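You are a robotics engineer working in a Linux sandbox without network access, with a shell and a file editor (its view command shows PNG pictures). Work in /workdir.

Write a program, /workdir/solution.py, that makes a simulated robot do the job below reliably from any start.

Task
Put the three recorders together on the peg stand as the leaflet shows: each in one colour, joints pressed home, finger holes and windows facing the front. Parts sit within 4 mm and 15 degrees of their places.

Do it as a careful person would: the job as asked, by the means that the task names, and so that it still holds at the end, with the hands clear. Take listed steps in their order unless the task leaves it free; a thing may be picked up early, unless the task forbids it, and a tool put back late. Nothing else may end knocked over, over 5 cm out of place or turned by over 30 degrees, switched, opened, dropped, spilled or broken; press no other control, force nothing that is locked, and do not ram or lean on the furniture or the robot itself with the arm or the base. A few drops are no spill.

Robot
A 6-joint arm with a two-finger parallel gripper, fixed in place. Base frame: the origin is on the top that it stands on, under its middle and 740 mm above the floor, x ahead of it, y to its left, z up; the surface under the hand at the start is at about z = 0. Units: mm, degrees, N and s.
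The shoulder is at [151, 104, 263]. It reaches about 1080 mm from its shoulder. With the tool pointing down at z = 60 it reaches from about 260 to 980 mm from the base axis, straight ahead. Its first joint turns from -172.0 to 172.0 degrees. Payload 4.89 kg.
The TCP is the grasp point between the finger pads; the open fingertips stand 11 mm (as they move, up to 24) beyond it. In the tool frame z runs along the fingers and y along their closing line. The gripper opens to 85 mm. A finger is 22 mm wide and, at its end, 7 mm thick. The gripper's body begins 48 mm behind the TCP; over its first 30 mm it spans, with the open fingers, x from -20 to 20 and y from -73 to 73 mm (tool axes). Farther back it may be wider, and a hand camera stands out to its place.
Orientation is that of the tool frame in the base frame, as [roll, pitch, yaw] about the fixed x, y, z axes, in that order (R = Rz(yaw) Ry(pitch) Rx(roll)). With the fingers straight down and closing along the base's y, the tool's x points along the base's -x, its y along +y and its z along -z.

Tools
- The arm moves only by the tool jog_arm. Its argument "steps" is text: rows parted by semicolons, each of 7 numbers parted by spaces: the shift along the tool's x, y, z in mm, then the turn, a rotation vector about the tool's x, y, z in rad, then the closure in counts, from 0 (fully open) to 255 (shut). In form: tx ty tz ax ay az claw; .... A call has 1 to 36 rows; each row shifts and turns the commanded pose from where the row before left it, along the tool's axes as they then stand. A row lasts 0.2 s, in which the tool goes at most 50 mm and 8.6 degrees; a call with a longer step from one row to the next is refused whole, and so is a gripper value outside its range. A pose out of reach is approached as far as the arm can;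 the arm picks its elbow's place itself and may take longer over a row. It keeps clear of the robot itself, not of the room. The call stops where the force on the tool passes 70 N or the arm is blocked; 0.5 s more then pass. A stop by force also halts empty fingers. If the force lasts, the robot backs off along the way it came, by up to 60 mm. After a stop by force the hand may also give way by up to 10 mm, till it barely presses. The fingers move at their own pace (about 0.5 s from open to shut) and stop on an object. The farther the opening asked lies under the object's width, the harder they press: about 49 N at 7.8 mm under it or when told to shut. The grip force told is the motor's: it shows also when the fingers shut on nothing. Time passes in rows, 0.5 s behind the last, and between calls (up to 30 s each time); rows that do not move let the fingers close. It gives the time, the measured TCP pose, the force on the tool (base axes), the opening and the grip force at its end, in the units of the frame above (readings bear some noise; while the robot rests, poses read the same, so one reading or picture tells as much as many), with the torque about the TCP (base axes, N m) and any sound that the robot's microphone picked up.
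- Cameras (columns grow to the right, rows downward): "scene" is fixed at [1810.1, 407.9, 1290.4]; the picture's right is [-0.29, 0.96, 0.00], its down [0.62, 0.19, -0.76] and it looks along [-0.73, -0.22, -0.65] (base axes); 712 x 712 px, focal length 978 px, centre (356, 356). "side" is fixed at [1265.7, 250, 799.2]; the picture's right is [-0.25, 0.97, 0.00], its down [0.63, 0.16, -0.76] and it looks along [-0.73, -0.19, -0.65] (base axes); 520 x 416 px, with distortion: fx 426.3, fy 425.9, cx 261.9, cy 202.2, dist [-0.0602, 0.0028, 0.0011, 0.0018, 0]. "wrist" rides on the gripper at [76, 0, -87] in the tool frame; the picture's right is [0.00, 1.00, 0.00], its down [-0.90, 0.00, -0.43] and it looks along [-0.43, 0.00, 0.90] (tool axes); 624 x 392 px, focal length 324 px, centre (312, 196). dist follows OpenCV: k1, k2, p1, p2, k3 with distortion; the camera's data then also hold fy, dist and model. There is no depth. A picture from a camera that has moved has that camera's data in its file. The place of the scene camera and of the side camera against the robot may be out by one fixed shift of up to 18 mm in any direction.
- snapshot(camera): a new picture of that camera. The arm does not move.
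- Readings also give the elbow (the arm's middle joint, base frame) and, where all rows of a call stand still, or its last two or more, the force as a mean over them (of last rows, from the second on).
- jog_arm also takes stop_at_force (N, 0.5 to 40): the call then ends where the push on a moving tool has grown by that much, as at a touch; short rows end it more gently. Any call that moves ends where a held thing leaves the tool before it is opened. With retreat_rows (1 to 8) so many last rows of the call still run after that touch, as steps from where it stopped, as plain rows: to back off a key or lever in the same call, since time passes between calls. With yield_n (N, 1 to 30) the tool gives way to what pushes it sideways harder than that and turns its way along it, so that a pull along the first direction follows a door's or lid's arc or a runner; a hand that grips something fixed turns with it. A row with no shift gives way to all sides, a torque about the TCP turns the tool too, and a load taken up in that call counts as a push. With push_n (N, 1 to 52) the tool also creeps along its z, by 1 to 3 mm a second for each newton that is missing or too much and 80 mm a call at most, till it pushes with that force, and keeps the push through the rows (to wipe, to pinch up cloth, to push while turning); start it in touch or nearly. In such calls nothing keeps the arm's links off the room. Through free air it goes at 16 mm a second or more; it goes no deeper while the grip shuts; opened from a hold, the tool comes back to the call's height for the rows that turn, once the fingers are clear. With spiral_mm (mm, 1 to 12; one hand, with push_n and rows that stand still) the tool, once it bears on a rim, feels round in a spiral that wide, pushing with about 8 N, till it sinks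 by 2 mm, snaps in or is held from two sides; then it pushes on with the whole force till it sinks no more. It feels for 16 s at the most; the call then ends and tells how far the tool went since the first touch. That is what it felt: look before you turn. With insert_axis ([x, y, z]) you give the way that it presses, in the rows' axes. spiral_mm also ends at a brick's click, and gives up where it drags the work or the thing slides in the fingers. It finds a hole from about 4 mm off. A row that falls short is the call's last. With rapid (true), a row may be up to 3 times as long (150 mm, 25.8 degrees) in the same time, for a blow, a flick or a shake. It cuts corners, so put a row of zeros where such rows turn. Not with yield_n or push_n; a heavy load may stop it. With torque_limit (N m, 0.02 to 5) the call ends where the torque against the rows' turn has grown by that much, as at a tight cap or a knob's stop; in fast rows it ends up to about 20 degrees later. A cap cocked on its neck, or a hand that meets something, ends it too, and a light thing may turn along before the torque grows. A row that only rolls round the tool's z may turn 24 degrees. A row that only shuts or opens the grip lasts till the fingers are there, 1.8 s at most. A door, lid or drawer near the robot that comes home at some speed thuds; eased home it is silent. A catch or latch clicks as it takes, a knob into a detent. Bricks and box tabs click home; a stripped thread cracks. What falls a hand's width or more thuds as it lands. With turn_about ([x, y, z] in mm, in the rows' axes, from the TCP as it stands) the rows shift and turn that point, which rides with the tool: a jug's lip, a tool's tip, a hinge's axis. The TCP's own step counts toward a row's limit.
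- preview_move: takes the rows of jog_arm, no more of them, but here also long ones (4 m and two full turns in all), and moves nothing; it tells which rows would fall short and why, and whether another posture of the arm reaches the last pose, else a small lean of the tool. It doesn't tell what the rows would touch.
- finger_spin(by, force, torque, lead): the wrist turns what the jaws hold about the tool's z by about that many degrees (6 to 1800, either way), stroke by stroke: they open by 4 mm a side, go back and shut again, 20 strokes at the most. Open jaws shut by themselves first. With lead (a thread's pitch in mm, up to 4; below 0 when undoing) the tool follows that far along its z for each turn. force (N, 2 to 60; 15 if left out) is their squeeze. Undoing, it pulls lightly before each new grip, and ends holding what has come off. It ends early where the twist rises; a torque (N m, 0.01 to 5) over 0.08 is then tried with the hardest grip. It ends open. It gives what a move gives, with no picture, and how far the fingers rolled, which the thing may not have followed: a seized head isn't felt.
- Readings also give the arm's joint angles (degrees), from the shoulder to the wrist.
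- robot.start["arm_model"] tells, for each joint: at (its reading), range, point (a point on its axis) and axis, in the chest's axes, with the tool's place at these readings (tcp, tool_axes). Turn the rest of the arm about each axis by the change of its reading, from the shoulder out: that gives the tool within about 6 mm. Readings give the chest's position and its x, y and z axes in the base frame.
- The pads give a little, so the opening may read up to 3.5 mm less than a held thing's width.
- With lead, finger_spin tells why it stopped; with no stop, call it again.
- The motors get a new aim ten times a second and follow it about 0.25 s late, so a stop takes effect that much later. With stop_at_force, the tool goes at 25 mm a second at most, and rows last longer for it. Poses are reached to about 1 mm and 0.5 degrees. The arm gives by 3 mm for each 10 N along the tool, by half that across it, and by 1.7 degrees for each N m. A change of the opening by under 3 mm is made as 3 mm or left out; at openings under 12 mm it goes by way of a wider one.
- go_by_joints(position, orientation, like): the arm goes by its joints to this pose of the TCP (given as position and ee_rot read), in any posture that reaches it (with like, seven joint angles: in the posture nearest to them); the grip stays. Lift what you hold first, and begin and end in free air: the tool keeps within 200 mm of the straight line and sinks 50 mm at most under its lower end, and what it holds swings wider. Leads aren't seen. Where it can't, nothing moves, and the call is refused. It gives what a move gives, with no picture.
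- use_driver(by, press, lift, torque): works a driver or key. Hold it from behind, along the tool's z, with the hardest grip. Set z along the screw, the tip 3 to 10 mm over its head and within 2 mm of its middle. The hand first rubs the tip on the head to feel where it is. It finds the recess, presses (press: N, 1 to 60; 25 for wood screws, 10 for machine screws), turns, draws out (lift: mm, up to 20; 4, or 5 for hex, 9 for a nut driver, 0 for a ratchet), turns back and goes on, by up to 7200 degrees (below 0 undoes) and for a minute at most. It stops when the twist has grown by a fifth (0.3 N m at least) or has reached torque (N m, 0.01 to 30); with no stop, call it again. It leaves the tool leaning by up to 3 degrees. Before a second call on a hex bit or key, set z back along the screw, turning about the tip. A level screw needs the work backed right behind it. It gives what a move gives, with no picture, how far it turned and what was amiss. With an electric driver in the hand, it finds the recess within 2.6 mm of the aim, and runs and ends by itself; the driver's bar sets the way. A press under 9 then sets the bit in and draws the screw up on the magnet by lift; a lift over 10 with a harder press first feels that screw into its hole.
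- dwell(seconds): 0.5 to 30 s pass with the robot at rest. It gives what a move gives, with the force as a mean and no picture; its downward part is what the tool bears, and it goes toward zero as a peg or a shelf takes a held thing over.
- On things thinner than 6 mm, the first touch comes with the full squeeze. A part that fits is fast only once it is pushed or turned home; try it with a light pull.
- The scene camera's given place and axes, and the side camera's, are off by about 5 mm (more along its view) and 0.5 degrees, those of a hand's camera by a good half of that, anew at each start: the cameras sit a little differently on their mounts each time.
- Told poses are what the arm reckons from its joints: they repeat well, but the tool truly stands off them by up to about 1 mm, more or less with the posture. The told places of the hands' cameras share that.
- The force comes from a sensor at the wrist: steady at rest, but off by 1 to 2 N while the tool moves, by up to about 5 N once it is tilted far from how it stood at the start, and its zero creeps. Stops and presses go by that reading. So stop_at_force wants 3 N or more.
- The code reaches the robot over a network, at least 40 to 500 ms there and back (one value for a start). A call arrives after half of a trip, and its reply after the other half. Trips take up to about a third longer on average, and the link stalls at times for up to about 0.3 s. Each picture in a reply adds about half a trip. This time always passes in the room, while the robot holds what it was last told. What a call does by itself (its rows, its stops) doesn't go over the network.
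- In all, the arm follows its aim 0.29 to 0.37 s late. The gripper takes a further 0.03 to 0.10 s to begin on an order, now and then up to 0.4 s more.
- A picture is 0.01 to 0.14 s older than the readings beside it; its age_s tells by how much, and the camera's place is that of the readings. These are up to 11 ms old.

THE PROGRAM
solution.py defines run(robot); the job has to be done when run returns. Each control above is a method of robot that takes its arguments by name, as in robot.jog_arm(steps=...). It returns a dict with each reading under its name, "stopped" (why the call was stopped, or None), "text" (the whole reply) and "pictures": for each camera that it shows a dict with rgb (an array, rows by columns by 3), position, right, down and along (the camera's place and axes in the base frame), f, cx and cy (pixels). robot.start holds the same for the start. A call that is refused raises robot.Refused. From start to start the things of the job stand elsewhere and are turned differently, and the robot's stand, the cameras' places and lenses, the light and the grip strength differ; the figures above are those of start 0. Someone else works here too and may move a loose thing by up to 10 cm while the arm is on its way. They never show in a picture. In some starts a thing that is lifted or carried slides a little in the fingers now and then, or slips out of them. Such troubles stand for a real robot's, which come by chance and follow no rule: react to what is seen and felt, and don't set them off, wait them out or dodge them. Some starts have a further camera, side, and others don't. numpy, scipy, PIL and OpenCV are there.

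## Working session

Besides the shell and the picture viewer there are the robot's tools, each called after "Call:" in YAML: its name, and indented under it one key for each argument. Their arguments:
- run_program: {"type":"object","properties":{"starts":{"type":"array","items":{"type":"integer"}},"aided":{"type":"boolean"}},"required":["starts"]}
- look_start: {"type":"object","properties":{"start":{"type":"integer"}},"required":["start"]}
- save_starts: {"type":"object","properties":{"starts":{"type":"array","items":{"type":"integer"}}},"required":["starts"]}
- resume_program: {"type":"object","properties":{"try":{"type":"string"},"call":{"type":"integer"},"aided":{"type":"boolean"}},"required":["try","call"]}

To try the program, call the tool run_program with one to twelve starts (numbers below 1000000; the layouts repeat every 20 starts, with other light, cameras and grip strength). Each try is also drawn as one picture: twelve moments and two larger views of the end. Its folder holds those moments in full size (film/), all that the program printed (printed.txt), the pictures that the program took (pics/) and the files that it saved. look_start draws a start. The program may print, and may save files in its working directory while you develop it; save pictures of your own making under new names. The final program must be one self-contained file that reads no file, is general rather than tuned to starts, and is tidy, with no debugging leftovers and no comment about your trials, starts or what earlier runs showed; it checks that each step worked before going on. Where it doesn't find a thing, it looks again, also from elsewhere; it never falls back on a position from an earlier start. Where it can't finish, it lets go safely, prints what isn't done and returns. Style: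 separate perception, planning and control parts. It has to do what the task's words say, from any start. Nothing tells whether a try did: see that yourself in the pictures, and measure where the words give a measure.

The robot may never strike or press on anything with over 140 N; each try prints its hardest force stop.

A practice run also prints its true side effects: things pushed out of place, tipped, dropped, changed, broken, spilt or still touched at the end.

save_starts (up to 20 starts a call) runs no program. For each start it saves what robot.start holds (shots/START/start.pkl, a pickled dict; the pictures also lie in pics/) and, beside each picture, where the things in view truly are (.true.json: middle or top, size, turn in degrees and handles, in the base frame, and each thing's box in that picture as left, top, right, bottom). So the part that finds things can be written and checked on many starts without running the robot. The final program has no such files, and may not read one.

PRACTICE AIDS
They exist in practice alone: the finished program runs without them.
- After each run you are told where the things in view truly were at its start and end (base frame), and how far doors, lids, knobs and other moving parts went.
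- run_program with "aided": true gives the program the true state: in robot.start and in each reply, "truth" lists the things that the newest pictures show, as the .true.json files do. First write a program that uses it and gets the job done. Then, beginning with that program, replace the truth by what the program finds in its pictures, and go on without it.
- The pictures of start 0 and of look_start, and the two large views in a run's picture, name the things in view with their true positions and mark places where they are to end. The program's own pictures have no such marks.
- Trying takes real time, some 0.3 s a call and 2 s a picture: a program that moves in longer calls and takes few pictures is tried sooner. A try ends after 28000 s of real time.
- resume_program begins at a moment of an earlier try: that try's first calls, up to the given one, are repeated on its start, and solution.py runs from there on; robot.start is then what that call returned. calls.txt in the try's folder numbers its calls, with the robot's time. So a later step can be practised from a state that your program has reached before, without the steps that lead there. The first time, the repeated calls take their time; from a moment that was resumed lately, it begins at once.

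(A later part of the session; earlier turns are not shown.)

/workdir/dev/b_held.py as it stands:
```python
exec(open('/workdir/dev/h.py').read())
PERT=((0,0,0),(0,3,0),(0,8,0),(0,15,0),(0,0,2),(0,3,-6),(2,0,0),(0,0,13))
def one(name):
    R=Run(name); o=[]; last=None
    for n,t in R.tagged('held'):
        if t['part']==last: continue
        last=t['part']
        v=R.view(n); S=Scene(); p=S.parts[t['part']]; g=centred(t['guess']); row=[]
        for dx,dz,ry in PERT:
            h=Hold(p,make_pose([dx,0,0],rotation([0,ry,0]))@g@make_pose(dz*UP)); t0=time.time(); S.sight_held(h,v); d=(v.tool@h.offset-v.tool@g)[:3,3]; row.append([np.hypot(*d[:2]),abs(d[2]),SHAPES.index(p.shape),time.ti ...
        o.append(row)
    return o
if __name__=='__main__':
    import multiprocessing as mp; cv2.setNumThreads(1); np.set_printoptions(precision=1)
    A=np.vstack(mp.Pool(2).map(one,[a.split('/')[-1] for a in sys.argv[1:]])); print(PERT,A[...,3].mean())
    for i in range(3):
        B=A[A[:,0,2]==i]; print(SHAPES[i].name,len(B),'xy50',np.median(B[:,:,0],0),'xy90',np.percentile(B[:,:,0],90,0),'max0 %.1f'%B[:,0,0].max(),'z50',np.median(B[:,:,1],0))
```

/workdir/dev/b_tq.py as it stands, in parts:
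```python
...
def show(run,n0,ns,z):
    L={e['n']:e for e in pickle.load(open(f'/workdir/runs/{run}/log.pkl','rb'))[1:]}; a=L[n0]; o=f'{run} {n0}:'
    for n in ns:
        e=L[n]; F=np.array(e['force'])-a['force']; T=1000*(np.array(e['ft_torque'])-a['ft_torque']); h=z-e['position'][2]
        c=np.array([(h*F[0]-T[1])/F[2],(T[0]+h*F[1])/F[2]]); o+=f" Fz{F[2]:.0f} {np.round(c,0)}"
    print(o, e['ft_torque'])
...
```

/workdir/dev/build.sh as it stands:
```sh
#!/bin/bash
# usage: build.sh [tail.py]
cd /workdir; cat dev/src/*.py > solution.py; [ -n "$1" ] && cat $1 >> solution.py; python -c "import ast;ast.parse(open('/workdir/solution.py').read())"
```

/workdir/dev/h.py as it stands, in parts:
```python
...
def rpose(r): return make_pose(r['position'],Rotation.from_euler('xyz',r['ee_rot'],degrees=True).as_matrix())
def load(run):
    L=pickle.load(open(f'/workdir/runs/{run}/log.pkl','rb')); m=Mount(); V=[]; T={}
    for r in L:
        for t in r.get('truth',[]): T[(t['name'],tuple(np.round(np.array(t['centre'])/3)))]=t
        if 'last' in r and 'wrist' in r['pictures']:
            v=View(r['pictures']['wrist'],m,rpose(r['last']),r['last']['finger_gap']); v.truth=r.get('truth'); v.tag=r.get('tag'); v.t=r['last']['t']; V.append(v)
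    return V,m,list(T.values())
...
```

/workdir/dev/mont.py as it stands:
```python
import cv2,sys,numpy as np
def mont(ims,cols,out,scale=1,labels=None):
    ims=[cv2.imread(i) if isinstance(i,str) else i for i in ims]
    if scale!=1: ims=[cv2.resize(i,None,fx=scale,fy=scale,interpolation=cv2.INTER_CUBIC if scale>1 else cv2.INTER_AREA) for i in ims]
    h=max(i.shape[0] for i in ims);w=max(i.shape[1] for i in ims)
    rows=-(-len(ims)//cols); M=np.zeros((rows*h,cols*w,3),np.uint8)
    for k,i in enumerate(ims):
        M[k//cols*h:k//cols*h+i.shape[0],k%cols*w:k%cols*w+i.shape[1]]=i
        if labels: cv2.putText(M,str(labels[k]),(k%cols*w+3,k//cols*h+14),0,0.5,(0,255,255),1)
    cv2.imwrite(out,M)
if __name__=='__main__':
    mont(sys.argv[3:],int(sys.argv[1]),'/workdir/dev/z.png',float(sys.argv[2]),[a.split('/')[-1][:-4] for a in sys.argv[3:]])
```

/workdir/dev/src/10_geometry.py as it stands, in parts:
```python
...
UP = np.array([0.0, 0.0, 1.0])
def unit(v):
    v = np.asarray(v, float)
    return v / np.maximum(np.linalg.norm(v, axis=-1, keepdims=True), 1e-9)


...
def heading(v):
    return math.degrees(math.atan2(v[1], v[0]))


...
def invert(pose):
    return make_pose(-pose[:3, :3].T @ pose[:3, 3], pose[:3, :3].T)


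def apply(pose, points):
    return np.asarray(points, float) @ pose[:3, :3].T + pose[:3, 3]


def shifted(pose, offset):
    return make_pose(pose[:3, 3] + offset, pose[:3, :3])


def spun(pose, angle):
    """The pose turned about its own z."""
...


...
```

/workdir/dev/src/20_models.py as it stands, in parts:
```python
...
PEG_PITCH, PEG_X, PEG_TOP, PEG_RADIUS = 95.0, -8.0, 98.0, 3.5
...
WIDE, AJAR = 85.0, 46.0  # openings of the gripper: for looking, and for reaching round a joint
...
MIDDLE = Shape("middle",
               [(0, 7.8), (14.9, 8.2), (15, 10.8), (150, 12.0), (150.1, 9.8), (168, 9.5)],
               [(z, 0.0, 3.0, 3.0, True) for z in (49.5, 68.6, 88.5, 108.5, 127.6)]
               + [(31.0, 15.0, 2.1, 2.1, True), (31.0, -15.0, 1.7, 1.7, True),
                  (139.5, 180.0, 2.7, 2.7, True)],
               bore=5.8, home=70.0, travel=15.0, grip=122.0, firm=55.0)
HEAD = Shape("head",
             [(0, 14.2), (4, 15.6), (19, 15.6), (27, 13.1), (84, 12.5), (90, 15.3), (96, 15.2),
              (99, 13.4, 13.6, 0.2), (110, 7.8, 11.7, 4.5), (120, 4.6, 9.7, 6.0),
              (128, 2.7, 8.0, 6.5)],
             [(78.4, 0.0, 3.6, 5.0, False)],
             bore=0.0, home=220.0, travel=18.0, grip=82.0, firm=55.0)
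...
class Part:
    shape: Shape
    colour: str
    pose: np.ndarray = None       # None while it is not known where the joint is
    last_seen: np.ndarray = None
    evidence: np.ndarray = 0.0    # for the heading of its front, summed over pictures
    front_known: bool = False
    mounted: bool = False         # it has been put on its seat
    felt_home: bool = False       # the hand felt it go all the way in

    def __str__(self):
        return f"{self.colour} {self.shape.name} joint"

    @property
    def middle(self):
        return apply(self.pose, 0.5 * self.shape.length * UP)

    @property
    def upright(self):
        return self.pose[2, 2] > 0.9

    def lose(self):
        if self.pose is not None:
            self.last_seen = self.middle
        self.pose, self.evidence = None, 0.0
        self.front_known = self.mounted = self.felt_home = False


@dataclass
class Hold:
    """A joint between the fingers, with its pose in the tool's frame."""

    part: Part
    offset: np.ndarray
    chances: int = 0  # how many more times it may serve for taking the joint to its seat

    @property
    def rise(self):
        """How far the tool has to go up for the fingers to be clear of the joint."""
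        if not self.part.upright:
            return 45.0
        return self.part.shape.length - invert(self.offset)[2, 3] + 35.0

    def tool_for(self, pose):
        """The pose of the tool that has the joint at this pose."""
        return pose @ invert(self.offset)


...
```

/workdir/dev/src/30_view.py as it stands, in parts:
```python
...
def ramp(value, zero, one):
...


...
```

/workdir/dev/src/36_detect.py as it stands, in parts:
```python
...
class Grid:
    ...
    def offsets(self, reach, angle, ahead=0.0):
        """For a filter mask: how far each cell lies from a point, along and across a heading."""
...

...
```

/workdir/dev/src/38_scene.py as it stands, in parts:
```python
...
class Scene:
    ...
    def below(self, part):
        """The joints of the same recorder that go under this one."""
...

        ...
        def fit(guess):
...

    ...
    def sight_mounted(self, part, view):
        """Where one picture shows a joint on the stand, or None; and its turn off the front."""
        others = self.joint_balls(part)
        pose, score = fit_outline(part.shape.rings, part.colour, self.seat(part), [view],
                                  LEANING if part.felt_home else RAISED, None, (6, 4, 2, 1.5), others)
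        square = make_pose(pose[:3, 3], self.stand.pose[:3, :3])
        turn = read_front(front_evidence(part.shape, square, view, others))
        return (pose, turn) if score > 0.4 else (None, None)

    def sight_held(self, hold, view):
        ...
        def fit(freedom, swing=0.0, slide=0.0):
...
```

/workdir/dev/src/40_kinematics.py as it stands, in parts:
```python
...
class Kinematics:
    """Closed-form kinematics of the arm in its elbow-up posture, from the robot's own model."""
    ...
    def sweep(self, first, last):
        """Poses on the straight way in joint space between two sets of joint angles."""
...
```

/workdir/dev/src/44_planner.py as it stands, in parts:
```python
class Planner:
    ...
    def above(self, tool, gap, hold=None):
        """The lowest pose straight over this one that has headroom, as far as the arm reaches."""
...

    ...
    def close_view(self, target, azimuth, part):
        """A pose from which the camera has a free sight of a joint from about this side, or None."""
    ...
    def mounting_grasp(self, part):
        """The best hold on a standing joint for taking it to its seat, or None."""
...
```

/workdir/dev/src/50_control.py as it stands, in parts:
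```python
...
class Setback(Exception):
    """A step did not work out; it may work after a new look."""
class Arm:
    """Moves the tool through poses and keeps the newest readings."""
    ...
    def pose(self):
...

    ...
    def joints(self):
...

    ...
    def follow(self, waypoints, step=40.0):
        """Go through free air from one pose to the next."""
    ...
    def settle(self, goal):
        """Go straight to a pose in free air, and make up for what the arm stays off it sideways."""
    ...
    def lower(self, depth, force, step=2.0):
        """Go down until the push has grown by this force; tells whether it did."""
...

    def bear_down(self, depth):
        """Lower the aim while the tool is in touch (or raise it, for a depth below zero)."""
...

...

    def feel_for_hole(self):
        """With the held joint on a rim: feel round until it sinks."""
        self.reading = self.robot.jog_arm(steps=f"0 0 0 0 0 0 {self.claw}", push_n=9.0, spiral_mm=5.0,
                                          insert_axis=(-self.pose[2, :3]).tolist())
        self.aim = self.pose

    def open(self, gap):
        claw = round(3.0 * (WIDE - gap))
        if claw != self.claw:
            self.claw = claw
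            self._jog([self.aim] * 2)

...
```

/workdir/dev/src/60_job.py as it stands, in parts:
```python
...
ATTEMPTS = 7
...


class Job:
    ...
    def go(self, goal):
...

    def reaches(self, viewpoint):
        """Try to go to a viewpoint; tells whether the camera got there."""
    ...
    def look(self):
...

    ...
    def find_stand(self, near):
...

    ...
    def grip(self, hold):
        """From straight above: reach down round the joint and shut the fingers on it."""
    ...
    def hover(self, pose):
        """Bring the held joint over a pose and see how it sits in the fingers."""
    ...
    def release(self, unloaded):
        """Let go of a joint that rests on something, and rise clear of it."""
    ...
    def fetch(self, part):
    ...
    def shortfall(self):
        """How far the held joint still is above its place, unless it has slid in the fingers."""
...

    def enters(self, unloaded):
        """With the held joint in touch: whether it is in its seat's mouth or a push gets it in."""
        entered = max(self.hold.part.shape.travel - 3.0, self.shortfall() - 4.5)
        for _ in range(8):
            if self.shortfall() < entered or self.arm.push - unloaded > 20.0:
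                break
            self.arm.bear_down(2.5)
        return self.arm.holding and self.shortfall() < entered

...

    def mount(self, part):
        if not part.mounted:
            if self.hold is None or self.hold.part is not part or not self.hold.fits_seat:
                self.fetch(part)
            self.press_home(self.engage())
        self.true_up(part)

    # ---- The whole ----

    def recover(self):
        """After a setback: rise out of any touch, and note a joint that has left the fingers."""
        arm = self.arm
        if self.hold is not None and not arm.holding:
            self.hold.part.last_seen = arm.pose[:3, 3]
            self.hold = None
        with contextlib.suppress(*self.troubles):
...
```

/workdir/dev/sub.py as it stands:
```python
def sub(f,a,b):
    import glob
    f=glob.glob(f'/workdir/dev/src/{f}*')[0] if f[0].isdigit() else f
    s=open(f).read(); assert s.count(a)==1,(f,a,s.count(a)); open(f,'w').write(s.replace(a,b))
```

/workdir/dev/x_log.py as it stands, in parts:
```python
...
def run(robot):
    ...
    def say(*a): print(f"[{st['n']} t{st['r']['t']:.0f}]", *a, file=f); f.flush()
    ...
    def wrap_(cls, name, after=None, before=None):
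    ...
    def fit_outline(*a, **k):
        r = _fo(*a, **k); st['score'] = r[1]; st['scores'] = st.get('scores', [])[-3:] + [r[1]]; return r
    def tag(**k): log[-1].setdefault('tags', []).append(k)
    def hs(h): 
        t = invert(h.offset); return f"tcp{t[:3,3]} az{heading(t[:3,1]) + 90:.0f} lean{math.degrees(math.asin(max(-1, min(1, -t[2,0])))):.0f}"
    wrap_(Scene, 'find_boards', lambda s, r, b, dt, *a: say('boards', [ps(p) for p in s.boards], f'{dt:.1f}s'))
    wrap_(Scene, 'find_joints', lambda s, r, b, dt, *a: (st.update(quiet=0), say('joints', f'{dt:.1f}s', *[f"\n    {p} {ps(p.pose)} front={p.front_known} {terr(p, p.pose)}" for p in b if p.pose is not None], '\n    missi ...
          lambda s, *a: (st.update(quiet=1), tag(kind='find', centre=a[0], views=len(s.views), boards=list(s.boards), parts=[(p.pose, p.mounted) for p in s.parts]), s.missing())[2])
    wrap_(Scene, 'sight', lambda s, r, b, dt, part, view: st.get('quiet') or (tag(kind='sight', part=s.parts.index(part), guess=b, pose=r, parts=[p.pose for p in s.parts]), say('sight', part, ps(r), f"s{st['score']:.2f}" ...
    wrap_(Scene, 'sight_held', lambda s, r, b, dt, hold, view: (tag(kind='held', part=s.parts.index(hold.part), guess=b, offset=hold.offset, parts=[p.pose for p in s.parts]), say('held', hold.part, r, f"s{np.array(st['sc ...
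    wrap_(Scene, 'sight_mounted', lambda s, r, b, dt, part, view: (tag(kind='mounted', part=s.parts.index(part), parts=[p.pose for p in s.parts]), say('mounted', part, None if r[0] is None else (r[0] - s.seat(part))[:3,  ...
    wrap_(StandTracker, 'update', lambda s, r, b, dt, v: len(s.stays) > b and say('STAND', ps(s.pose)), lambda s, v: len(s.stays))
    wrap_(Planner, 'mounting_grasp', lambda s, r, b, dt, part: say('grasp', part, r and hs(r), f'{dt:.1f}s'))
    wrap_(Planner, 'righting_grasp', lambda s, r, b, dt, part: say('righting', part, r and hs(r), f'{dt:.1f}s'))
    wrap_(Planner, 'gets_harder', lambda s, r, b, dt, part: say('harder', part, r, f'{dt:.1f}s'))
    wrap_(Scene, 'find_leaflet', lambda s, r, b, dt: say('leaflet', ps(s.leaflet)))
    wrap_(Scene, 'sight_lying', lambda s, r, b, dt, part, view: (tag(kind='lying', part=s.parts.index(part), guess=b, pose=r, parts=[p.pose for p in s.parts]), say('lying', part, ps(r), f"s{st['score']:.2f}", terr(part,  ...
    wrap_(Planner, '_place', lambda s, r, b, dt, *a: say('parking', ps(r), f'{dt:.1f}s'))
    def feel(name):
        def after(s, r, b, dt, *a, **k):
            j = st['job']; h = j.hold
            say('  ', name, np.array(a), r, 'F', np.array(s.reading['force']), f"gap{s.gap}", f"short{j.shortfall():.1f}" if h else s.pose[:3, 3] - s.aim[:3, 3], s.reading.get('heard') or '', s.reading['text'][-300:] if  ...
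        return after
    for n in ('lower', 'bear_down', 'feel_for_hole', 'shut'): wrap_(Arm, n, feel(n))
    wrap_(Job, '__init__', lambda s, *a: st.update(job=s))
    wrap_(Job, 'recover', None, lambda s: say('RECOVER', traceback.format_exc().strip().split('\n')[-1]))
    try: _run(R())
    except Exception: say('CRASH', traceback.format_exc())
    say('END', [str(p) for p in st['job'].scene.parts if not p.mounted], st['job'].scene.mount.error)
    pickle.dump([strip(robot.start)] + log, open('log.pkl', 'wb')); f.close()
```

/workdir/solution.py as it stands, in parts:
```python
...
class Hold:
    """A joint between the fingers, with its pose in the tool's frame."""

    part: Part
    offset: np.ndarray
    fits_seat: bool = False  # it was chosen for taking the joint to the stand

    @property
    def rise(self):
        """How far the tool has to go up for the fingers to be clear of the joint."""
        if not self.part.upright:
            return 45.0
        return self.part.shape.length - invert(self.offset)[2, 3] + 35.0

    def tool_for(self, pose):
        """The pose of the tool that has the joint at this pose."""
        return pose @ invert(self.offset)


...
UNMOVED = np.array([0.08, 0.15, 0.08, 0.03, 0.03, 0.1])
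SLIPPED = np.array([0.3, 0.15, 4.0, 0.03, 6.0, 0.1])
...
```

View /workdir/dev/z.png

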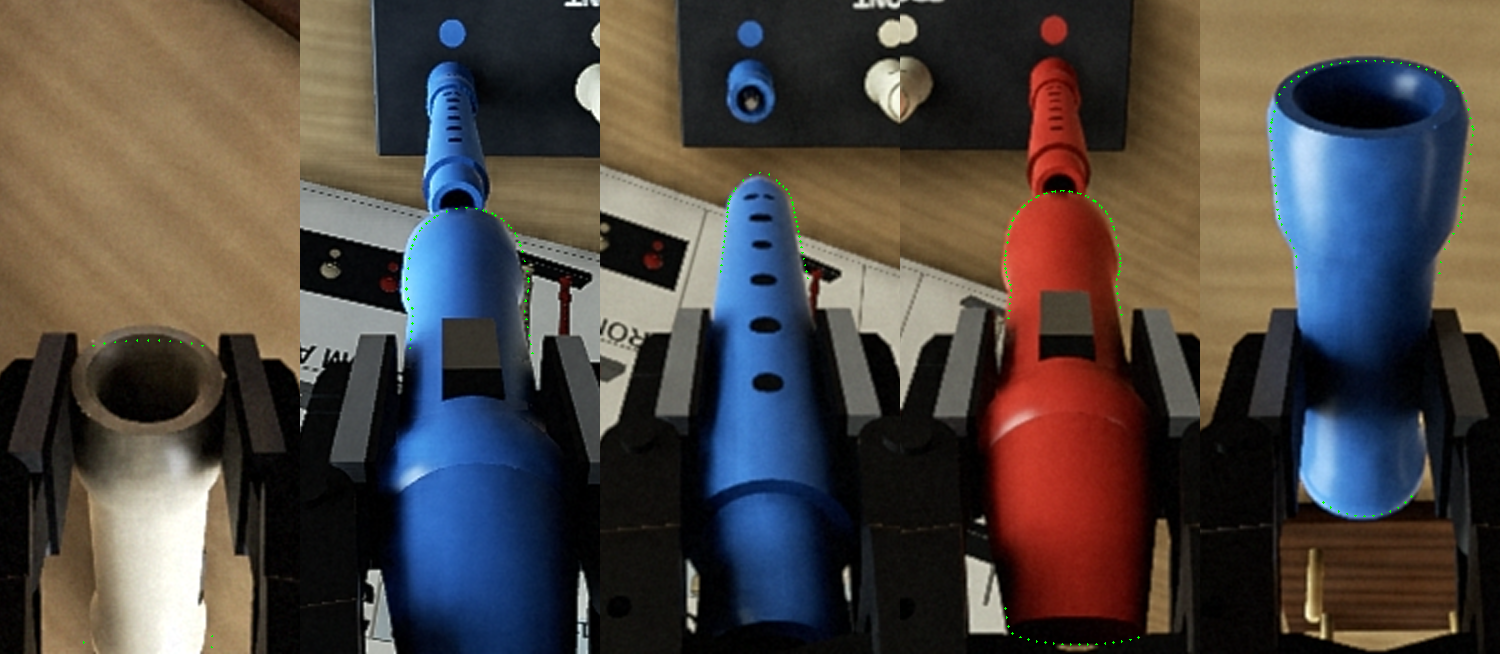

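```bash
cd /workdir/dev; export OMP_NUM_THREADS=1 OPENBLAS_NUM_THREADS=1; cat > e.py <<'EOF'
from sub import sub
sub('34','''                others=None):
    """The pose near the guess whose outline suits the pictures best, and a score from 0 to 1."""
''','''                others=None, stress=(1.0, 1.0)):
    """The pose near the guess whose outline suits the pictures best, and a score from 0 to 1.

    Balls in others may hide it. stress is what upright and level edges count in the score.
    """
''')
sub('34','''        slopes, gaps, weights = [], [], []
''','''        slopes, gaps, weights, counts = [], [], [], []
''')
sub('34','''            weights.append(weight)
''','''            weights.append(weight)
            counts.append(normals ** 2 @ stress)
''')
sub('34','''        score = np.mean(ramp(weight, 0.1, 0.4) * ramp(np.abs(gap - slope @ step), 2.6, 1.4))
''','''        score = np.average(ramp(weight, 0.1, 0.4) * ramp(np.abs(gap - slope @ step), 2.6, 1.4),
                           weights=np.concatenate(counts))
''')
sub('38','''                                      (3, 2, 1))
''','''                                      (3, 2, 1), stress=(0.15, 1.0))
''')
EOF
python e.py; cd ..; python dev/b_held.py runs/013_* runs/014_*
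```

```text
((0, 0, 0), (0, 3, 0), (0, 8, 0), (0, 15, 0), (0, 0, 2), (0, 3, -6), (2, 0, 0), (0, 0, 13)) 0.4296887763168501
foot 23 xy50 [0.  0.5 0.6 0.6 0.6 0.5 0.7 0.6] xy90 [0.9 1.1 2.2 1.7 1.9 1.8 1.8 1.9] max0 1.2 z50 [0.  0.8 0.8 0.7 0.5 0.7 1.1 0.7]
middle 23 xy50 [0.1 0.1 1.3 2.9 0.8 0.8 1.  0.5] xy90 [0.1 0.1 2.2 4.2 2.7 2.4 2.  1.5] max0 2.6 z50 [ 0.   3.   6.8 13.   1.2  2.7  0.6  1.9]
head 23 xy50 [0.1 0.4 2.  2.8 1.2 0.7 0.9 1.2] xy90 [1.1 3.9 6.9 7.9 3.1 3.9 2.  3.2] max0 4.6 z50 [0.  3.  4.4 5.7 1.  2.1 1.1 2.2]
```

```bash
cd /workdir; export OMP_NUM_THREADS=1 OPENBLAS_NUM_THREADS=1; cat > dev/b_slip.py <<'EOF'
exec(open('/workdir/dev/h.py').read())
for name in sys.argv[1:]:
    try: L=pickle.load(open(name+'/log.pkl','rb'))[1:]
    except Exception: continue
    first=None; o=''; n=0; worst=0
    for e in L:
        if e['call']=='snapshot': continue
        if e['args'].get('stop_at_force'): first=False if first is not None else None
        if not (e['gripper_force']>5 and 15<e['finger_gap']<34): first=None; continue
        if first is False: continue
        T=[t for t in e.get('truth') or [] if 'joint' in t['name']]
        if not T: continue
        P=rpose(e); t=min(T,key=lambda t:np.linalg.norm(t['centre']-P[:3,3])); c=apply(invert(P),t['centre'])
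        if first is None: first=c; n+=1
        else:
            worst=max(worst,np.linalg.norm(c-first))
            if np.linalg.norm(c-first)>1.6: o+=f" {e['n']}{t['name'][8:13]}{np.round(c-first,1)}T{t['tilt']}"; first=c
    print(name[5:],n,round(worst,1),o)
EOF
python dev/b_slip.py runs/01[0-4]_*
```

```text
010_start0 9 1.4 
011_start1 6 1.2 
011_start10 4 1.1 
011_start11 9 1.2 
011_start12 0 0 
011_start14 0 0 
011_start2 0 0 
011_start3 8 1.4 
011_start4 6 1.4 
011_start5 0 0 
011_start7 0 0 
011_start8 6 1.4 
011_start9 0 0 
013_start23 8 1.4 
013_start24 11 26.0  330 head[-5.   1.5 25.5]T111 331 head[ 0.4 -0.5  3.7]T118 334 head[ -0.2   0.3 -12.4]T107 335 head[ 0.3 -0.5 -1.6]T106
013_start29 9 1.6 
013_start30 12 1.8  58 foot[-1.2  1.2 -0.2]T1 417 head[-1.7 -0.4  0.3]T0 439 head[-1.3  0.9  0.2]T0
014_start26 10 2.3  91 foot[ 0.9  0.1 -2.1]T1 169 midd[-0.1 -0.3 -2. ]T0
014_start33 9 1.1 
014_start35 10 1.7  313 midd[ 1.6 -0.5 -0.2]T0
014_start39 10 2.5  66 foot[ 0.9 -0.5 -2.3]T0
```

```bash
cd /workdir/dev; export OMP_NUM_THREADS=1 OPENBLAS_NUM_THREADS=1; cat > e.py <<'EOF'
from sub import sub
sub('38','''        best = 0.35
        for score, offset in (fit(UNMOVED), fit(OFF_CENTRE), max(slips, key=lambda slip: slip[0])):
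            if score > best + 0.2:
                best, hold.offset = score, offset
''','''        fits = [(0.55, hold.offset), fit(UNMOVED, 0.0), fit(OFF_CENTRE, 0.15)] + slips
        _, hold.offset = max(fits, key=lambda scored: scored[0])
''')
sub('38','def fit(freedom, swing=0.0, slide=0.0):','def fit(freedom, doubt, swing=0.0, slide=0.0):')
sub('38','return score - 0.003 * (abs(swing) + abs(slide)),','return score - doubt - 0.002 * (abs(swing) + abs(slide)),')
sub('38','''        slips = [fit(SLIPPED, swing, slide) for swing in range(-24, 25, 3) for slide in (6, 0, -6, -14)]
        fits = [(0.55, hold.offset), fit(UNMOVED, 0.0), fit(OFF_CENTRE, 0.15)] + slips
''','''        fits = [(0.2, hold.offset), fit(UNMOVED, 0.0), fit(OFF_CENTRE, 0.15)]
        fits += [fit(SLIPPED, 0.4, swing, slide)
                 for swing in range(-24, 25, 3) for slide in (6, 0, -6, -14)]
''')
EOF
python e.py; cd ..; python dev/b_held.py runs/013_* runs/014_*; sed -i 's/stress=(0.15, 1.0)/stress=(1.0, 1.0)/' dev/src/38*;  python dev/b_held.py runs/013_* runs/014_*
```

```text
((0, 0, 0), (0, 3, 0), (0, 8, 0), (0, 15, 0), (0, 0, 2), (0, 3, -6), (2, 0, 0), (0, 0, 13)) 0.41330305432927783
foot 23 xy50 [0.  0.4 0.6 0.6 1.9 0.5 0.7 0.6] xy90 [0.9 0.9 2.2 1.7 1.9 1.8 1.5 2.2] max0 1.2 z50 [0.  0.9 0.8 0.7 0.  0.7 0.7 0.7]
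middle 23 xy50 [0.1 0.1 0.1 0.1 1.1 1.1 2.  0.7] xy90 [ 0.1  0.1  0.1  3.8  4.2  2.4  2.  22.6] max0 0.1 z50 [ 0.   3.   8.  15.   1.1  2.9  0.   1.9]
head 23 xy50 [0.1 0.1 1.4 1.8 2.8 1.2 1.4 1.2] xy90 [ 0.5  0.7  3.1  7.7  3.   7.4  2.  18.3] max0 1.2 z50 [0.  3.  5.  6.4 0.4 2.3 0.6 1.9]
((0, 0, 0), (0, 3, 0), (0, 8, 0), (0, 15, 0), (0, 0, 2), (0, 3, -6), (2, 0, 0), (0, 0, 13)) 0.4314075233279795
foot 23 xy50 [0.  0.3 0.6 0.5 1.9 0.5 0.7 0.5] xy90 [0.9 1.1 2.1 1.7 1.9 2.3 1.5 2. ] max0 1.2 z50 [0.  3.  0.8 0.8 0.  0.7 0.4 0.7]
middle 23 xy50 [0.1 0.1 0.1 0.1 4.2 1.  2.  0.5] xy90 [ 0.1  0.1  0.1  0.1  4.3 10.5  2.   1.5] max0 0.1 z50 [ 0.   3.   8.  15.   0.1  2.9  0.   1.9]
head 23 xy50 [0.1 0.1 0.1 0.1 2.9 1.2 2.  1.3] xy90 [ 0.5  0.6  2.7  5.4  3.   6.2  2.  18.4] max0 1.2 z50 [ 0.   3.   8.  15.   0.1  2.8  0.   2.2]
```

```bash
cd /workdir/dev; export OMP_NUM_THREADS=1 OPENBLAS_NUM_THREADS=1; cat > e.py <<'EOF'
from sub import sub
import re,glob
sub('34','''                others=None, stress=(1.0, 1.0)):
    """The pose near the guess whose outline suits the pictures best, and a score from 0 to 1.

    Balls in others may hide it. stress is what upright and level edges count in the score.
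    """
''','''                others=None):
    """The pose near the guess whose outline suits the pictures best, and a score from 0 to 1."""
''')
sub('34','''        slopes, gaps, weights, counts = [], [], [], []
''','''        slopes, gaps, weights = [], [], []
''')
sub('34','''            counts.append(normals ** 2 @ stress)
''','')
sub('34','''        score = np.average(ramp(weight, 0.1, 0.4) * ramp(np.abs(gap - slope @ step), 2.6, 1.4),
                           weights=np.concatenate(counts))
''','''        score = np.mean(ramp(weight, 0.1, 0.4) * ramp(np.abs(gap - slope @ step), 2.6, 1.4))
''')
sub('38','(3, 2, 1), stress=(1.0, 1.0))','(3, 2, 1))')
sub('38','fit(SLIPPED, 0.4, swing, slide)','fit(SLIPPED, 0.12 if hold.misses else 0.4, swing, slide)')
sub('20','''    chances: int = 0  # how many more times it may serve for taking the joint to its seat
''','''    fits_seat: bool = False  # it was chosen for taking the joint to the stand
    misses: int = 0          # how often the joint has failed to go into its seat
''')
sub('50','''    @property
    def holding(self):
''','''    @property
    def wrench(self):
        """Force and torque (N mm) on the tool, plus the sensor's drift."""
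        return np.array([self.reading["force"], np.multiply(self.reading["ft_torque"], 1000.0)])

    def touch_point(self, unloaded, height):
        """Where at this height the push acts that has come on top of an unloaded wrench."""
        force, torque = self.wrench - unloaded
        under = (height - self.pose[2, 3]) * UP
        aside = np.cross(UP, torque - np.cross(under, force)) / max(force[2], 5.0)
        return self.pose[:3, 3] + under + aside

    @property
    def holding(self):
''')
f=glob.glob('src/50*')[0]; s=open(f).read(); a=s.index('    def feel_for_hole'); b=s.index('    def open(self'); open(f,'w').write(s[:a]+s[b:])
f=glob.glob('src/44*')[0]; s=open(f).read(); open(f,'w').write(s.rstrip('\n')+'''


class MouthSearch:
    """Chooses where to offer a held joint to its seat next, from where it has met the rim."""

    def __init__(self, tool):
        steps = np.arange(-9.0, 9.1, 0.5)
        self.offsets = np.array([(x, y, 0.0) for x in steps for y in steps])
        across = self.offsets @ tool[:3, 1]  # in this direction the pads leave little doubt
        self.chance = np.exp(-np.hypot(np.linalg.norm(self.offsets, axis=1) / 2.5, across / 2.5))

    def best(self):
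        return self.offsets[np.argmax(self.chance)]

    def miss(self, offset, hint):
        """It met the rim at this offset; hint points toward the mouth, as far as the hand felt."""
        ways = self.offsets - offset
        self.chance *= (0.01 + ramp(np.linalg.norm(ways, axis=1), 0.7, 1.8)) * np.exp(unit(ways) @ hint)


''')
f=glob.glob('src/60*')[0]; s=open(f).read(); a=s.index('    def enters(self'); b=s.index('    # ---- The whole')
open(f,'w').write(s[:a]+'''    def enters(self, unloaded, force):
        """With the held joint in touch: whether it is in its seat's mouth or a push gets it in."""
        entered = max(self.hold.part.shape.travel - 3.0, self.shortfall() - 4.5)
        for _ in range(8):
            if self.shortfall() < entered or self.arm.push - unloaded > force:
                break
            self.arm.bear_down(2.5)
        return self.shortfall() < entered

    def line_up(self):
        """Bring the held joint over its seat, and see there that the stand has not moved."""
        hold, scene = self.hold, self.scene
        if not self.hover(scene.seat(hold.part)).dots:
            self.find_stand(scene.stand.pose[:3, 3])
        if np.linalg.norm((hold.tool_for(scene.seat(hold.part)) - self.arm.pose)[:2, 3]) > 8.0:
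            self.hover(scene.seat(hold.part))

    def engage(self):
        """Set the held joint into the mouth of its seat; gives the push read while unloaded.

        Where it meets the rim, it is lifted and set down a little aside, so that nothing is dragged.
        """
        hold, arm, shape = self.hold, self.arm, self.hold.part.shape
        seat, search = self.scene.seat(hold.part), MouthSearch(arm.pose)
        start = max(shape.travel, PEG_TOP - shape.home) + 25.0
        hold.misses += 1
        for force in [20.0] + [9.0] * PROBES:
            arm.settle(shifted(hold.tool_for(seat), search.best() + start * UP))
            unloaded, wrench = arm.push, arm.wrench
            if not arm.lower(start - shape.travel + 14.0, 4.0) or not arm.holding:
                raise Setback("it did not meet its seat")
            if self.enters(unloaded, force):
                return unloaded
            end = (arm.pose @ hold.offset)[:3, 3]
            lever = arm.touch_point(wrench, end[2]) - end
            hint = 1.5 * lever / max(np.linalg.norm(lever), 9.0)
            search.miss((end - seat[:3, 3]) * [1, 1, 0], -hint if shape is MIDDLE else hint)
            start = self.shortfall() + 6.0
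            arm.follow([shifted(arm.pose, 6.0 * UP)])
        raise Setback("it did not enter its seat")

    def press_home(self, unloaded):
        """Push the held joint down until it snaps in or will go no farther, and let go of it."""
        arm, part = self.arm, self.hold.part
        if not part.felt_home:
            arm.lower(max(self.shortfall(), 1.0), 25.0, step=5.0)
        for _ in range(40):
            part.felt_home |= arm.snapped
            firm = part.shape.firm if self.shortfall() < 2.0 else 58.0
            if part.felt_home or arm.push - unloaded > firm or not arm.holding:
                break
            arm.bear_down(3.0)
        part.mounted = True
        self.release(unloaded)
        part.pose = self.scene.seat(part)

    def inspect(self, part):
        """A mounted joint's shift off its seat and its turn off the front, as far as they show."""
        target = self.scene.seat(part)[:3, 3] + part.shape.marks[0][0] * UP
        shift = None
        for side in (0, 30, -30):
            front = heading(self.scene.stand.pose[:3, 0])
            if self.reaches(self.planner.close_view(target, front + side, part)):
                seen, turn = self.scene.sight_mounted(part, self.look())
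                shift = shift if seen is None else seen
                if turn is not None:
                    return shift, turn
        return shift, None

    def true_up(self, part):
        """Look at a newly mounted joint and those under it; press, right and turn what is amiss."""
        for _ in range(3):
            shifts, turns = zip(*[self.inspect(joint) for joint in self.scene.below(part) + [part]])
            if shifts[-1] is None and not part.felt_home:
                part.lose()
                raise Setback("it does not show on the stand")
            shift = np.zeros(3) if shifts[-1] is None else shifts[-1]
            turns = [turn for turn in turns if turn is not None] or [0.0]
            twist = -(max(turns) + min(turns)) / 2 * (np.abs(turns).max() > TURN_LIMIT)
            if np.linalg.norm(shift) < SHIFT_LIMIT and abs(twist) < 3.0:
                return
            seat = self.scene.seat(part)
            part.pose = shifted(seat, shift)
            hold = self.planner.mounting_grasp(part)
            if hold is None:
                return
            self.go(self.planner.above(hold.tool_for(part.pose), self.arm.gap))
            self.arm.open(AJAR)
            unloaded = self.arm.push
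            self.grip(hold)
            self.arm.follow([self.hold.tool_for(spun(shifted(seat, shift * UP), twist))])
            self.press_home(unloaded)

    def mount(self, part):
        hold = self.hold
        if not part.mounted:
            if hold is None or hold.part is not part or not hold.fits_seat or hold.misses > 1:
                self.fetch(part)
            self.line_up()
            self.press_home(self.engage())
        self.true_up(part)

'''+s[b:])
sub('60','''TURN_LIMIT = 9.0    # a recorder with a joint whose front is off by more is turned right
HEIGHT_LIMIT = 3.0  # a joint that stands higher over its seat is pressed again
''','''PROBES = 14        # further places at which a joint that met the rim of its seat is offered
TURN_LIMIT = 9.0   # a recorder with a joint whose front is off by more is turned right
SHIFT_LIMIT = 2.8  # a joint that is farther off its seat is set right
''')
sub('38','''        """Where one picture shows a joint on the stand, or None; and its turn off the front."""
''','''        """How far a picture shows a joint off its seat, and its turn off the front; else Nones.

        A joint that has snapped in cannot stand too high, and only a head can lean far out.
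        """
''')
sub('38','''        return (pose, turn) if score > 0.4 else (None, None)
''','''        shift = apply(pose - self.seat(part), 0.5 * part.shape.length * UP)
        shift = np.append(shift[:2] * (part.shape is HEAD), max(shift[2], 0.0))
        return (shift, turn) if score > 0.4 else (None, None)
''')
sub('/workdir/dev/x_log.py',"None if r[0] is None else (r[0] - s.seat(part))[:3, 3]","r[0]")
sub('/workdir/dev/x_log.py',"'feel_for_hole', 'shut'): wrap_","'shut'): wrap_")
sub('/workdir/dev/x_log.py',"    wrap_(Job, '__init__'","    wrap_(MouthSearch, 'miss', lambda s, r, b, dt, *a: say('MISS', *a, 'next', s.best()))\n    wrap_(Job, '__init__'")
sub('/workdir/dev/x_log.py',"[-3:] + [r[1]]","[-80:] + [r[1]]")
sub('/workdir/dev/x_log.py',"np.array(st['scores'][-3:])","np.array(st['scores'][-70:-68] + [max(st['scores'][-68:])])")
EOF
python e.py
```

```text
(no output)
```

```bash
cd /workdir; cat > dev/x_sh.py <<'EOF'


def run(robot):
    arm = Arm(robot); K = Kinematics(robot.start); f = open('log.txt', 'w')
    import os; print(os.getcwd(), file=f)
    q = arm.joints.copy()
    first = {t['name']: t for t in robot.start['truth']}; last = {}
    def to(goal):
        arm.follow(K.sweep(K.joints(arm.aim, -20), np.array(goal, float)))
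        T = robot.snapshot(camera='scene')['truth']; o = ''
        for n in ('patch chart', 'leaflet'):
            t = [t for t in T if t['name'] == n]
            s = f" {n} {np.array(t[0]['centre']) - first[n]['centre']} y{t[0]['yaw'] - first[n]['yaw']} T{t[0]['tilt']}" if t else f' {n} ?'
            if s != last.get(n): o += s
            last[n] = s
        if o: print(np.round(arm.joints[:2]), o, file=f, flush=True)
    Q2 = __Q2__
    def post(q1, q2): return [q1, q2, min(115 - q2, 140), 100, 25, q[5]]
    to([q[0], Q2, 85 - Q2, 85, 90, q[5]]); to([q[0], Q2, 85 - Q2, 85, 25, q[5]]); to(post(q[0], Q2))
    for q1 in np.arange(20, -46, -3): to(post(q1, Q2))
    to(post(5, Q2))
    print(' ' * 600)
EOF
sed 's/__Q2__/10/' dev/x_sh.py > /tmp/x.py; dev/build.sh /tmp/x.py
```

```text
(no output)
```

Call:
run_program:
  starts: [19]
  aided: true

```text
start 19: the program ran to its end; ended at 54 s after 52 calls; force stops 0; side effects: wp chart was pushed out of place; picture: runs/016_start19/film.png
truly, at the start (base frame, mm): recorder peg stand middle [612.0, 26.0, 49.0], turned 134.0 degrees; recorder foot joint middle [720.0, 219.0, 43.0], turned -20.0 degrees; recorder foot joint middle [562.0, -192.0, 43.0], turned 110.0 degrees; recorder foot joint middle [607.0, -138.0, 43.0], turned 15.0 degrees; recorder middle joint middle [574.0, -293.0, 96.0], turned 80.0 degrees; recorder head joint middle [664.0, -186.0, 76.0], turned 100.0 degrees; recorder middle joint middle [871.0, 266.0, 96.0], turned 90.0 degrees; recorder head joint middle [781.0, 141.0, 25.0], turned -102.0 degrees; recorder middle joint middle [619.0, -239.0, 96.0], turned -5.0 degrees; recorder head joint middle [770.0, 268.0, 76.0], turned 5.0 degrees; leaflet middle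 [422.0, 230.0, 133.0], turned 45.0 degrees; patch chart middle [231.0, 361.0, 170.0], turned -135.0 degrees; drying board middle [796.0, 242.0, 21.0], turned 45.0 degrees
truly, at the end (base frame, mm): recorder peg stand middle [612.0, 26.0, 49.0], turned 134.0 degrees; recorder foot joint middle [720.0, 219.0, 43.0], turned -20.0 degrees; recorder foot joint middle [562.0, -192.0, 43.0], turned 110.0 degrees; recorder foot joint middle [607.0, -138.0, 43.0], turned 15.0 degrees; recorder middle joint middle [574.0, -293.0, 96.0], turned 80.0 degrees; recorder head joint middle [664.0, -186.0, 76.0], turned 100.0 degrees; recorder middle joint middle [871.0, 266.0, 96.0], turned 90.0 degrees; recorder head joint middle [781.0, 141.0, 25.0], turned -102.0 degrees; recorder middle joint middle [619.0, -239.0, 96.0], turned -5.0 degrees; recorder head joint middle [770.0, 268.0, 76.0], turned 5.0 degrees; patch chart middle [282.0, 374.0, 170.0], turned -129.0 degrees; leaflet middle [428.0, 226.0, 133.0], turned 47.0 degrees
```

```bash
cd /workdir; cat runs/016_start19/log.txt | sed -e 's/  */ /g'; sed 's/__Q2__/-27/' dev/x_sh.py > /tmp/x.py; dev/build.sh /tmp/x.py
```

```text
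/workdir/runs/016_start19
[23. 10.] patch chart ? leaflet [0. 0. 0.] y0.0 T0
[23. 10.] leaflet ?
[23. 10.] patch chart [0. 0. 0.] y0.0 T0 leaflet [0. 0. 0.] y0.0 T0
[ 8. 10.] patch chart [1. 0. 0.] y0.0 T0
[ 5. 10.] patch chart [7. 2. 0.] y1.0 T0
[ 2. 10.] patch chart [12. 3. 0.] y2.0 T0
[-1. 10.] patch chart [18. 4. 0.] y2.0 T0
[-4. 10.] patch chart [23. 4. 0.] y3.0 T0
[-7. 10.] patch chart [28. 5. 0.] y4.0 T0
[-10. 10.] patch chart ? leaflet [ 0. -1. 0.] y0.0 T0
[-13. 10.] leaflet [ 1. -1. 0.] y1.0 T0
[-16. 10.] leaflet [ 3. -2. 0.] y1.0 T0
[-19. 10.] leaflet [ 4. -3. 0.] y1.0 T0
[-22. 10.] leaflet [ 5. -3. 0.] y2.0 T0
[-25. 10.] leaflet [ 5. -4. 0.] y2.0 T0
[-28. 10.] leaflet [ 6. -4. 0.] y2.0 T0
[-37. 10.] leaflet ?
[ 5. 10.] patch chart [51. 13. 0.] y6.0 T0 leaflet [ 6. -4. 0.] y2.0 T0
```

Call:
run_program:
  starts: [19]
  aided: true

```text
start 19: the program ran to its end; ended at 58 s after 52 calls; force stops 0; side effects: wp chart was pushed out of place; wp yellow lead a was pushed out of place; wp chart is still touched; picture: runs/017_start19/film.png
truly, at the start (base frame, mm): recorder peg stand middle [612.0, 26.0, 49.0], turned 134.0 degrees; recorder foot joint middle [720.0, 219.0, 43.0], turned -20.0 degrees; recorder foot joint middle [562.0, -192.0, 43.0], turned 110.0 degrees; recorder foot joint middle [607.0, -138.0, 43.0], turned 15.0 degrees; recorder middle joint middle [574.0, -293.0, 96.0], turned 80.0 degrees; recorder head joint middle [664.0, -186.0, 76.0], turned 100.0 degrees; recorder middle joint middle [871.0, 266.0, 96.0], turned 90.0 degrees; recorder head joint middle [781.0, 141.0, 25.0], turned -102.0 degrees; recorder middle joint middle [619.0, -239.0, 96.0], turned -5.0 degrees; recorder head joint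 middle [770.0, 268.0, 76.0], turned 5.0 degrees; leaflet middle [422.0, 230.0, 133.0], turned 45.0 degrees; patch chart middle [231.0, 361.0, 170.0], turned -135.0 degrees; drying board middle [796.0, 242.0, 21.0], turned 45.0 degrees
truly, at the end (base frame, mm): recorder peg stand middle [612.0, 26.0, 49.0], turned 134.0 degrees; recorder foot joint middle [720.0, 219.0, 43.0], turned -20.0 degrees; recorder foot joint middle [562.0, -192.0, 43.0], turned 110.0 degrees; recorder foot joint middle [607.0, -138.0, 43.0], turned 15.0 degrees; recorder middle joint middle [574.0, -293.0, 96.0], turned 80.0 degrees; recorder head joint middle [664.0, -186.0, 76.0], turned 100.0 degrees; recorder middle joint middle [871.0, 266.0, 96.0], turned 90.0 degrees; recorder head joint middle [781.0, 141.0, 25.0], turned -102.0 degrees; recorder middle joint middle [619.0, -239.0, 96.0], turned -5.0 degrees; recorder head joint middle [770.0, 268.0, 76.0], turned 5.0 degrees; patch chart middle [256.0, 402.0, 187.0], turned -129.0 degrees; leaflet middle [436.0, 217.0, 133.0], turned 45.0 degrees; patch bay middle [81.0, 428.0, 50.0], turned -135.0 degrees; yellow patch plug middle [306.0, 604.0, 7.0], turned -23.0 degrees; yellow patch plug middle [398.0, 580.0, 7.0], turned -1.0 degrees; red patch plug middle [271.0, 632.0, 7.0], turned 129.0 degrees
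```

```bash
cd /workdir; cat runs/017_start19/log.txt | sed -e 's/  */ /g' | grep chart
```

```text
[ 23. -27.] patch chart [0. 0. 0.] y0.0 T0 leaflet [0. 0. 0.] y0.0 T0
[ 23. -27.] patch chart ? leaflet ?
[ 23. -27.] patch chart [0. 0. 0.] y0.0 T0 leaflet [0. 0. 0.] y0.0 T0
[ 8. -27.] patch chart [ 4. -5. 0.] y1.0 T0
[ 5. -27.] patch chart [ 15. -10. 4.] y0.0 T2
[ 2. -27.] patch chart [ 27. -15. 7.] y-1.0 T4
[ -1. -27.] patch chart [ 39. -20. 11.] y-2.0 T7
[ -4. -27.] patch chart [ 54. -27. 16.] y-3.0 T11
[ -7. -26.] patch chart [ 63. -31. 18.] y-3.0 T14 leaflet [ 0. -1. 0.] y0.0 T0
[-10. -27.] patch chart [ 72. -34. 20.] y-3.0 T16
[-13. -26.] patch chart [ 80. -38. 22.] y-3.0 T18 leaflet [ 1. -1. 0.] y0.0 T0
[-16. -27.] patch chart [ 87. -41. 23.] y-2.0 T20
[-19. -27.] patch chart [ 96. -46. 24.] y-2.0 T22
[-22. -27.] patch chart [103. -50. 25.] y-1.0 T25 leaflet [ 3. -3. 0.] y-1.0 T0
[-25. -27.] patch chart [108. -53. 25.] y-1.0 T27 leaflet [ 9. -8. 0.] y-1.0 T0
[-28. -27.] patch chart [113. -54. 25.] y0.0 T28 leaflet [ 13. -13. 0.] y0.0 T0
[-31. -27.] patch chart [51. 20. 5.] y8.0 T1 leaflet [ 14. -13. 0.] y0.0 T0
[-34. -27.] patch chart [50. 20. 5.] y8.0 T1
[ 5. -27.] patch chart [25. 41. 17.] y6.0 T13
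```

```bash
cd /workdir; cat > dev/x_sh.py <<'EOF'


def run(robot):
    arm = Arm(robot); K = Kinematics(robot.start); f = open('log.txt', 'w')
    import os; k = int(os.getcwd().split('start')[-1]) // 20
    q = arm.joints.copy()
    first = {t['name']: t for t in robot.start['truth']}; last = {}
    def to(goal, tell=None):
        arm.follow(K.sweep(K.joints(arm.aim, -20), np.array(goal, float)))
        if tell is None: return
        robot.dwell(seconds=1); T = robot.snapshot(camera='scene')['truth']; o = ''
        for n in ('patch chart',):
            t = [t for t in T if t['name'] == n]
            s = f" {np.array(t[0]['centre']) - first[n]['centre']} y{t[0]['yaw'] - first[n]['yaw']} T{t[0]['tilt']}" if t else f' ?'
            if s != last.get(n): o += s
            last[n] = s
        if o: print(tell, o, file=f, flush=True)
    Q2 = [25, 40, 10][k]
    def post(q1, q2): return [q1, q2, min(115 - q2, 125 - 1.7 * q2), 100, 25, q[5]]
    to([q[0], 10, 75, 85, 90, q[5]]); to([q[0], 10, 75, 85, 25, q[5]])
    for q2 in range(10, Q2 + 1, 5): to(post(q[0], q2)); to(post(q[0], 10), f'lean {q2}')
    to(post(q[0], Q2)); to(post(-45, Q2)); to(post(-45, 10)); to(post(8, 10), 'after swing')
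    for q2 in range(20, 61, 5): to(post(11, q2)); to(post(11, 10), f'lean {q2} at 11')
    for q2 in (-10, -20, -30, -40): to(post(-60, 10)); to(post(-60, q2)); to(post(-60, 10)); to(post(8, 10), f'lean {q2} at -60')
    print(' ' * 600)
EOF
dev/build.sh dev/x_sh.py
```

```text
(no output)
```

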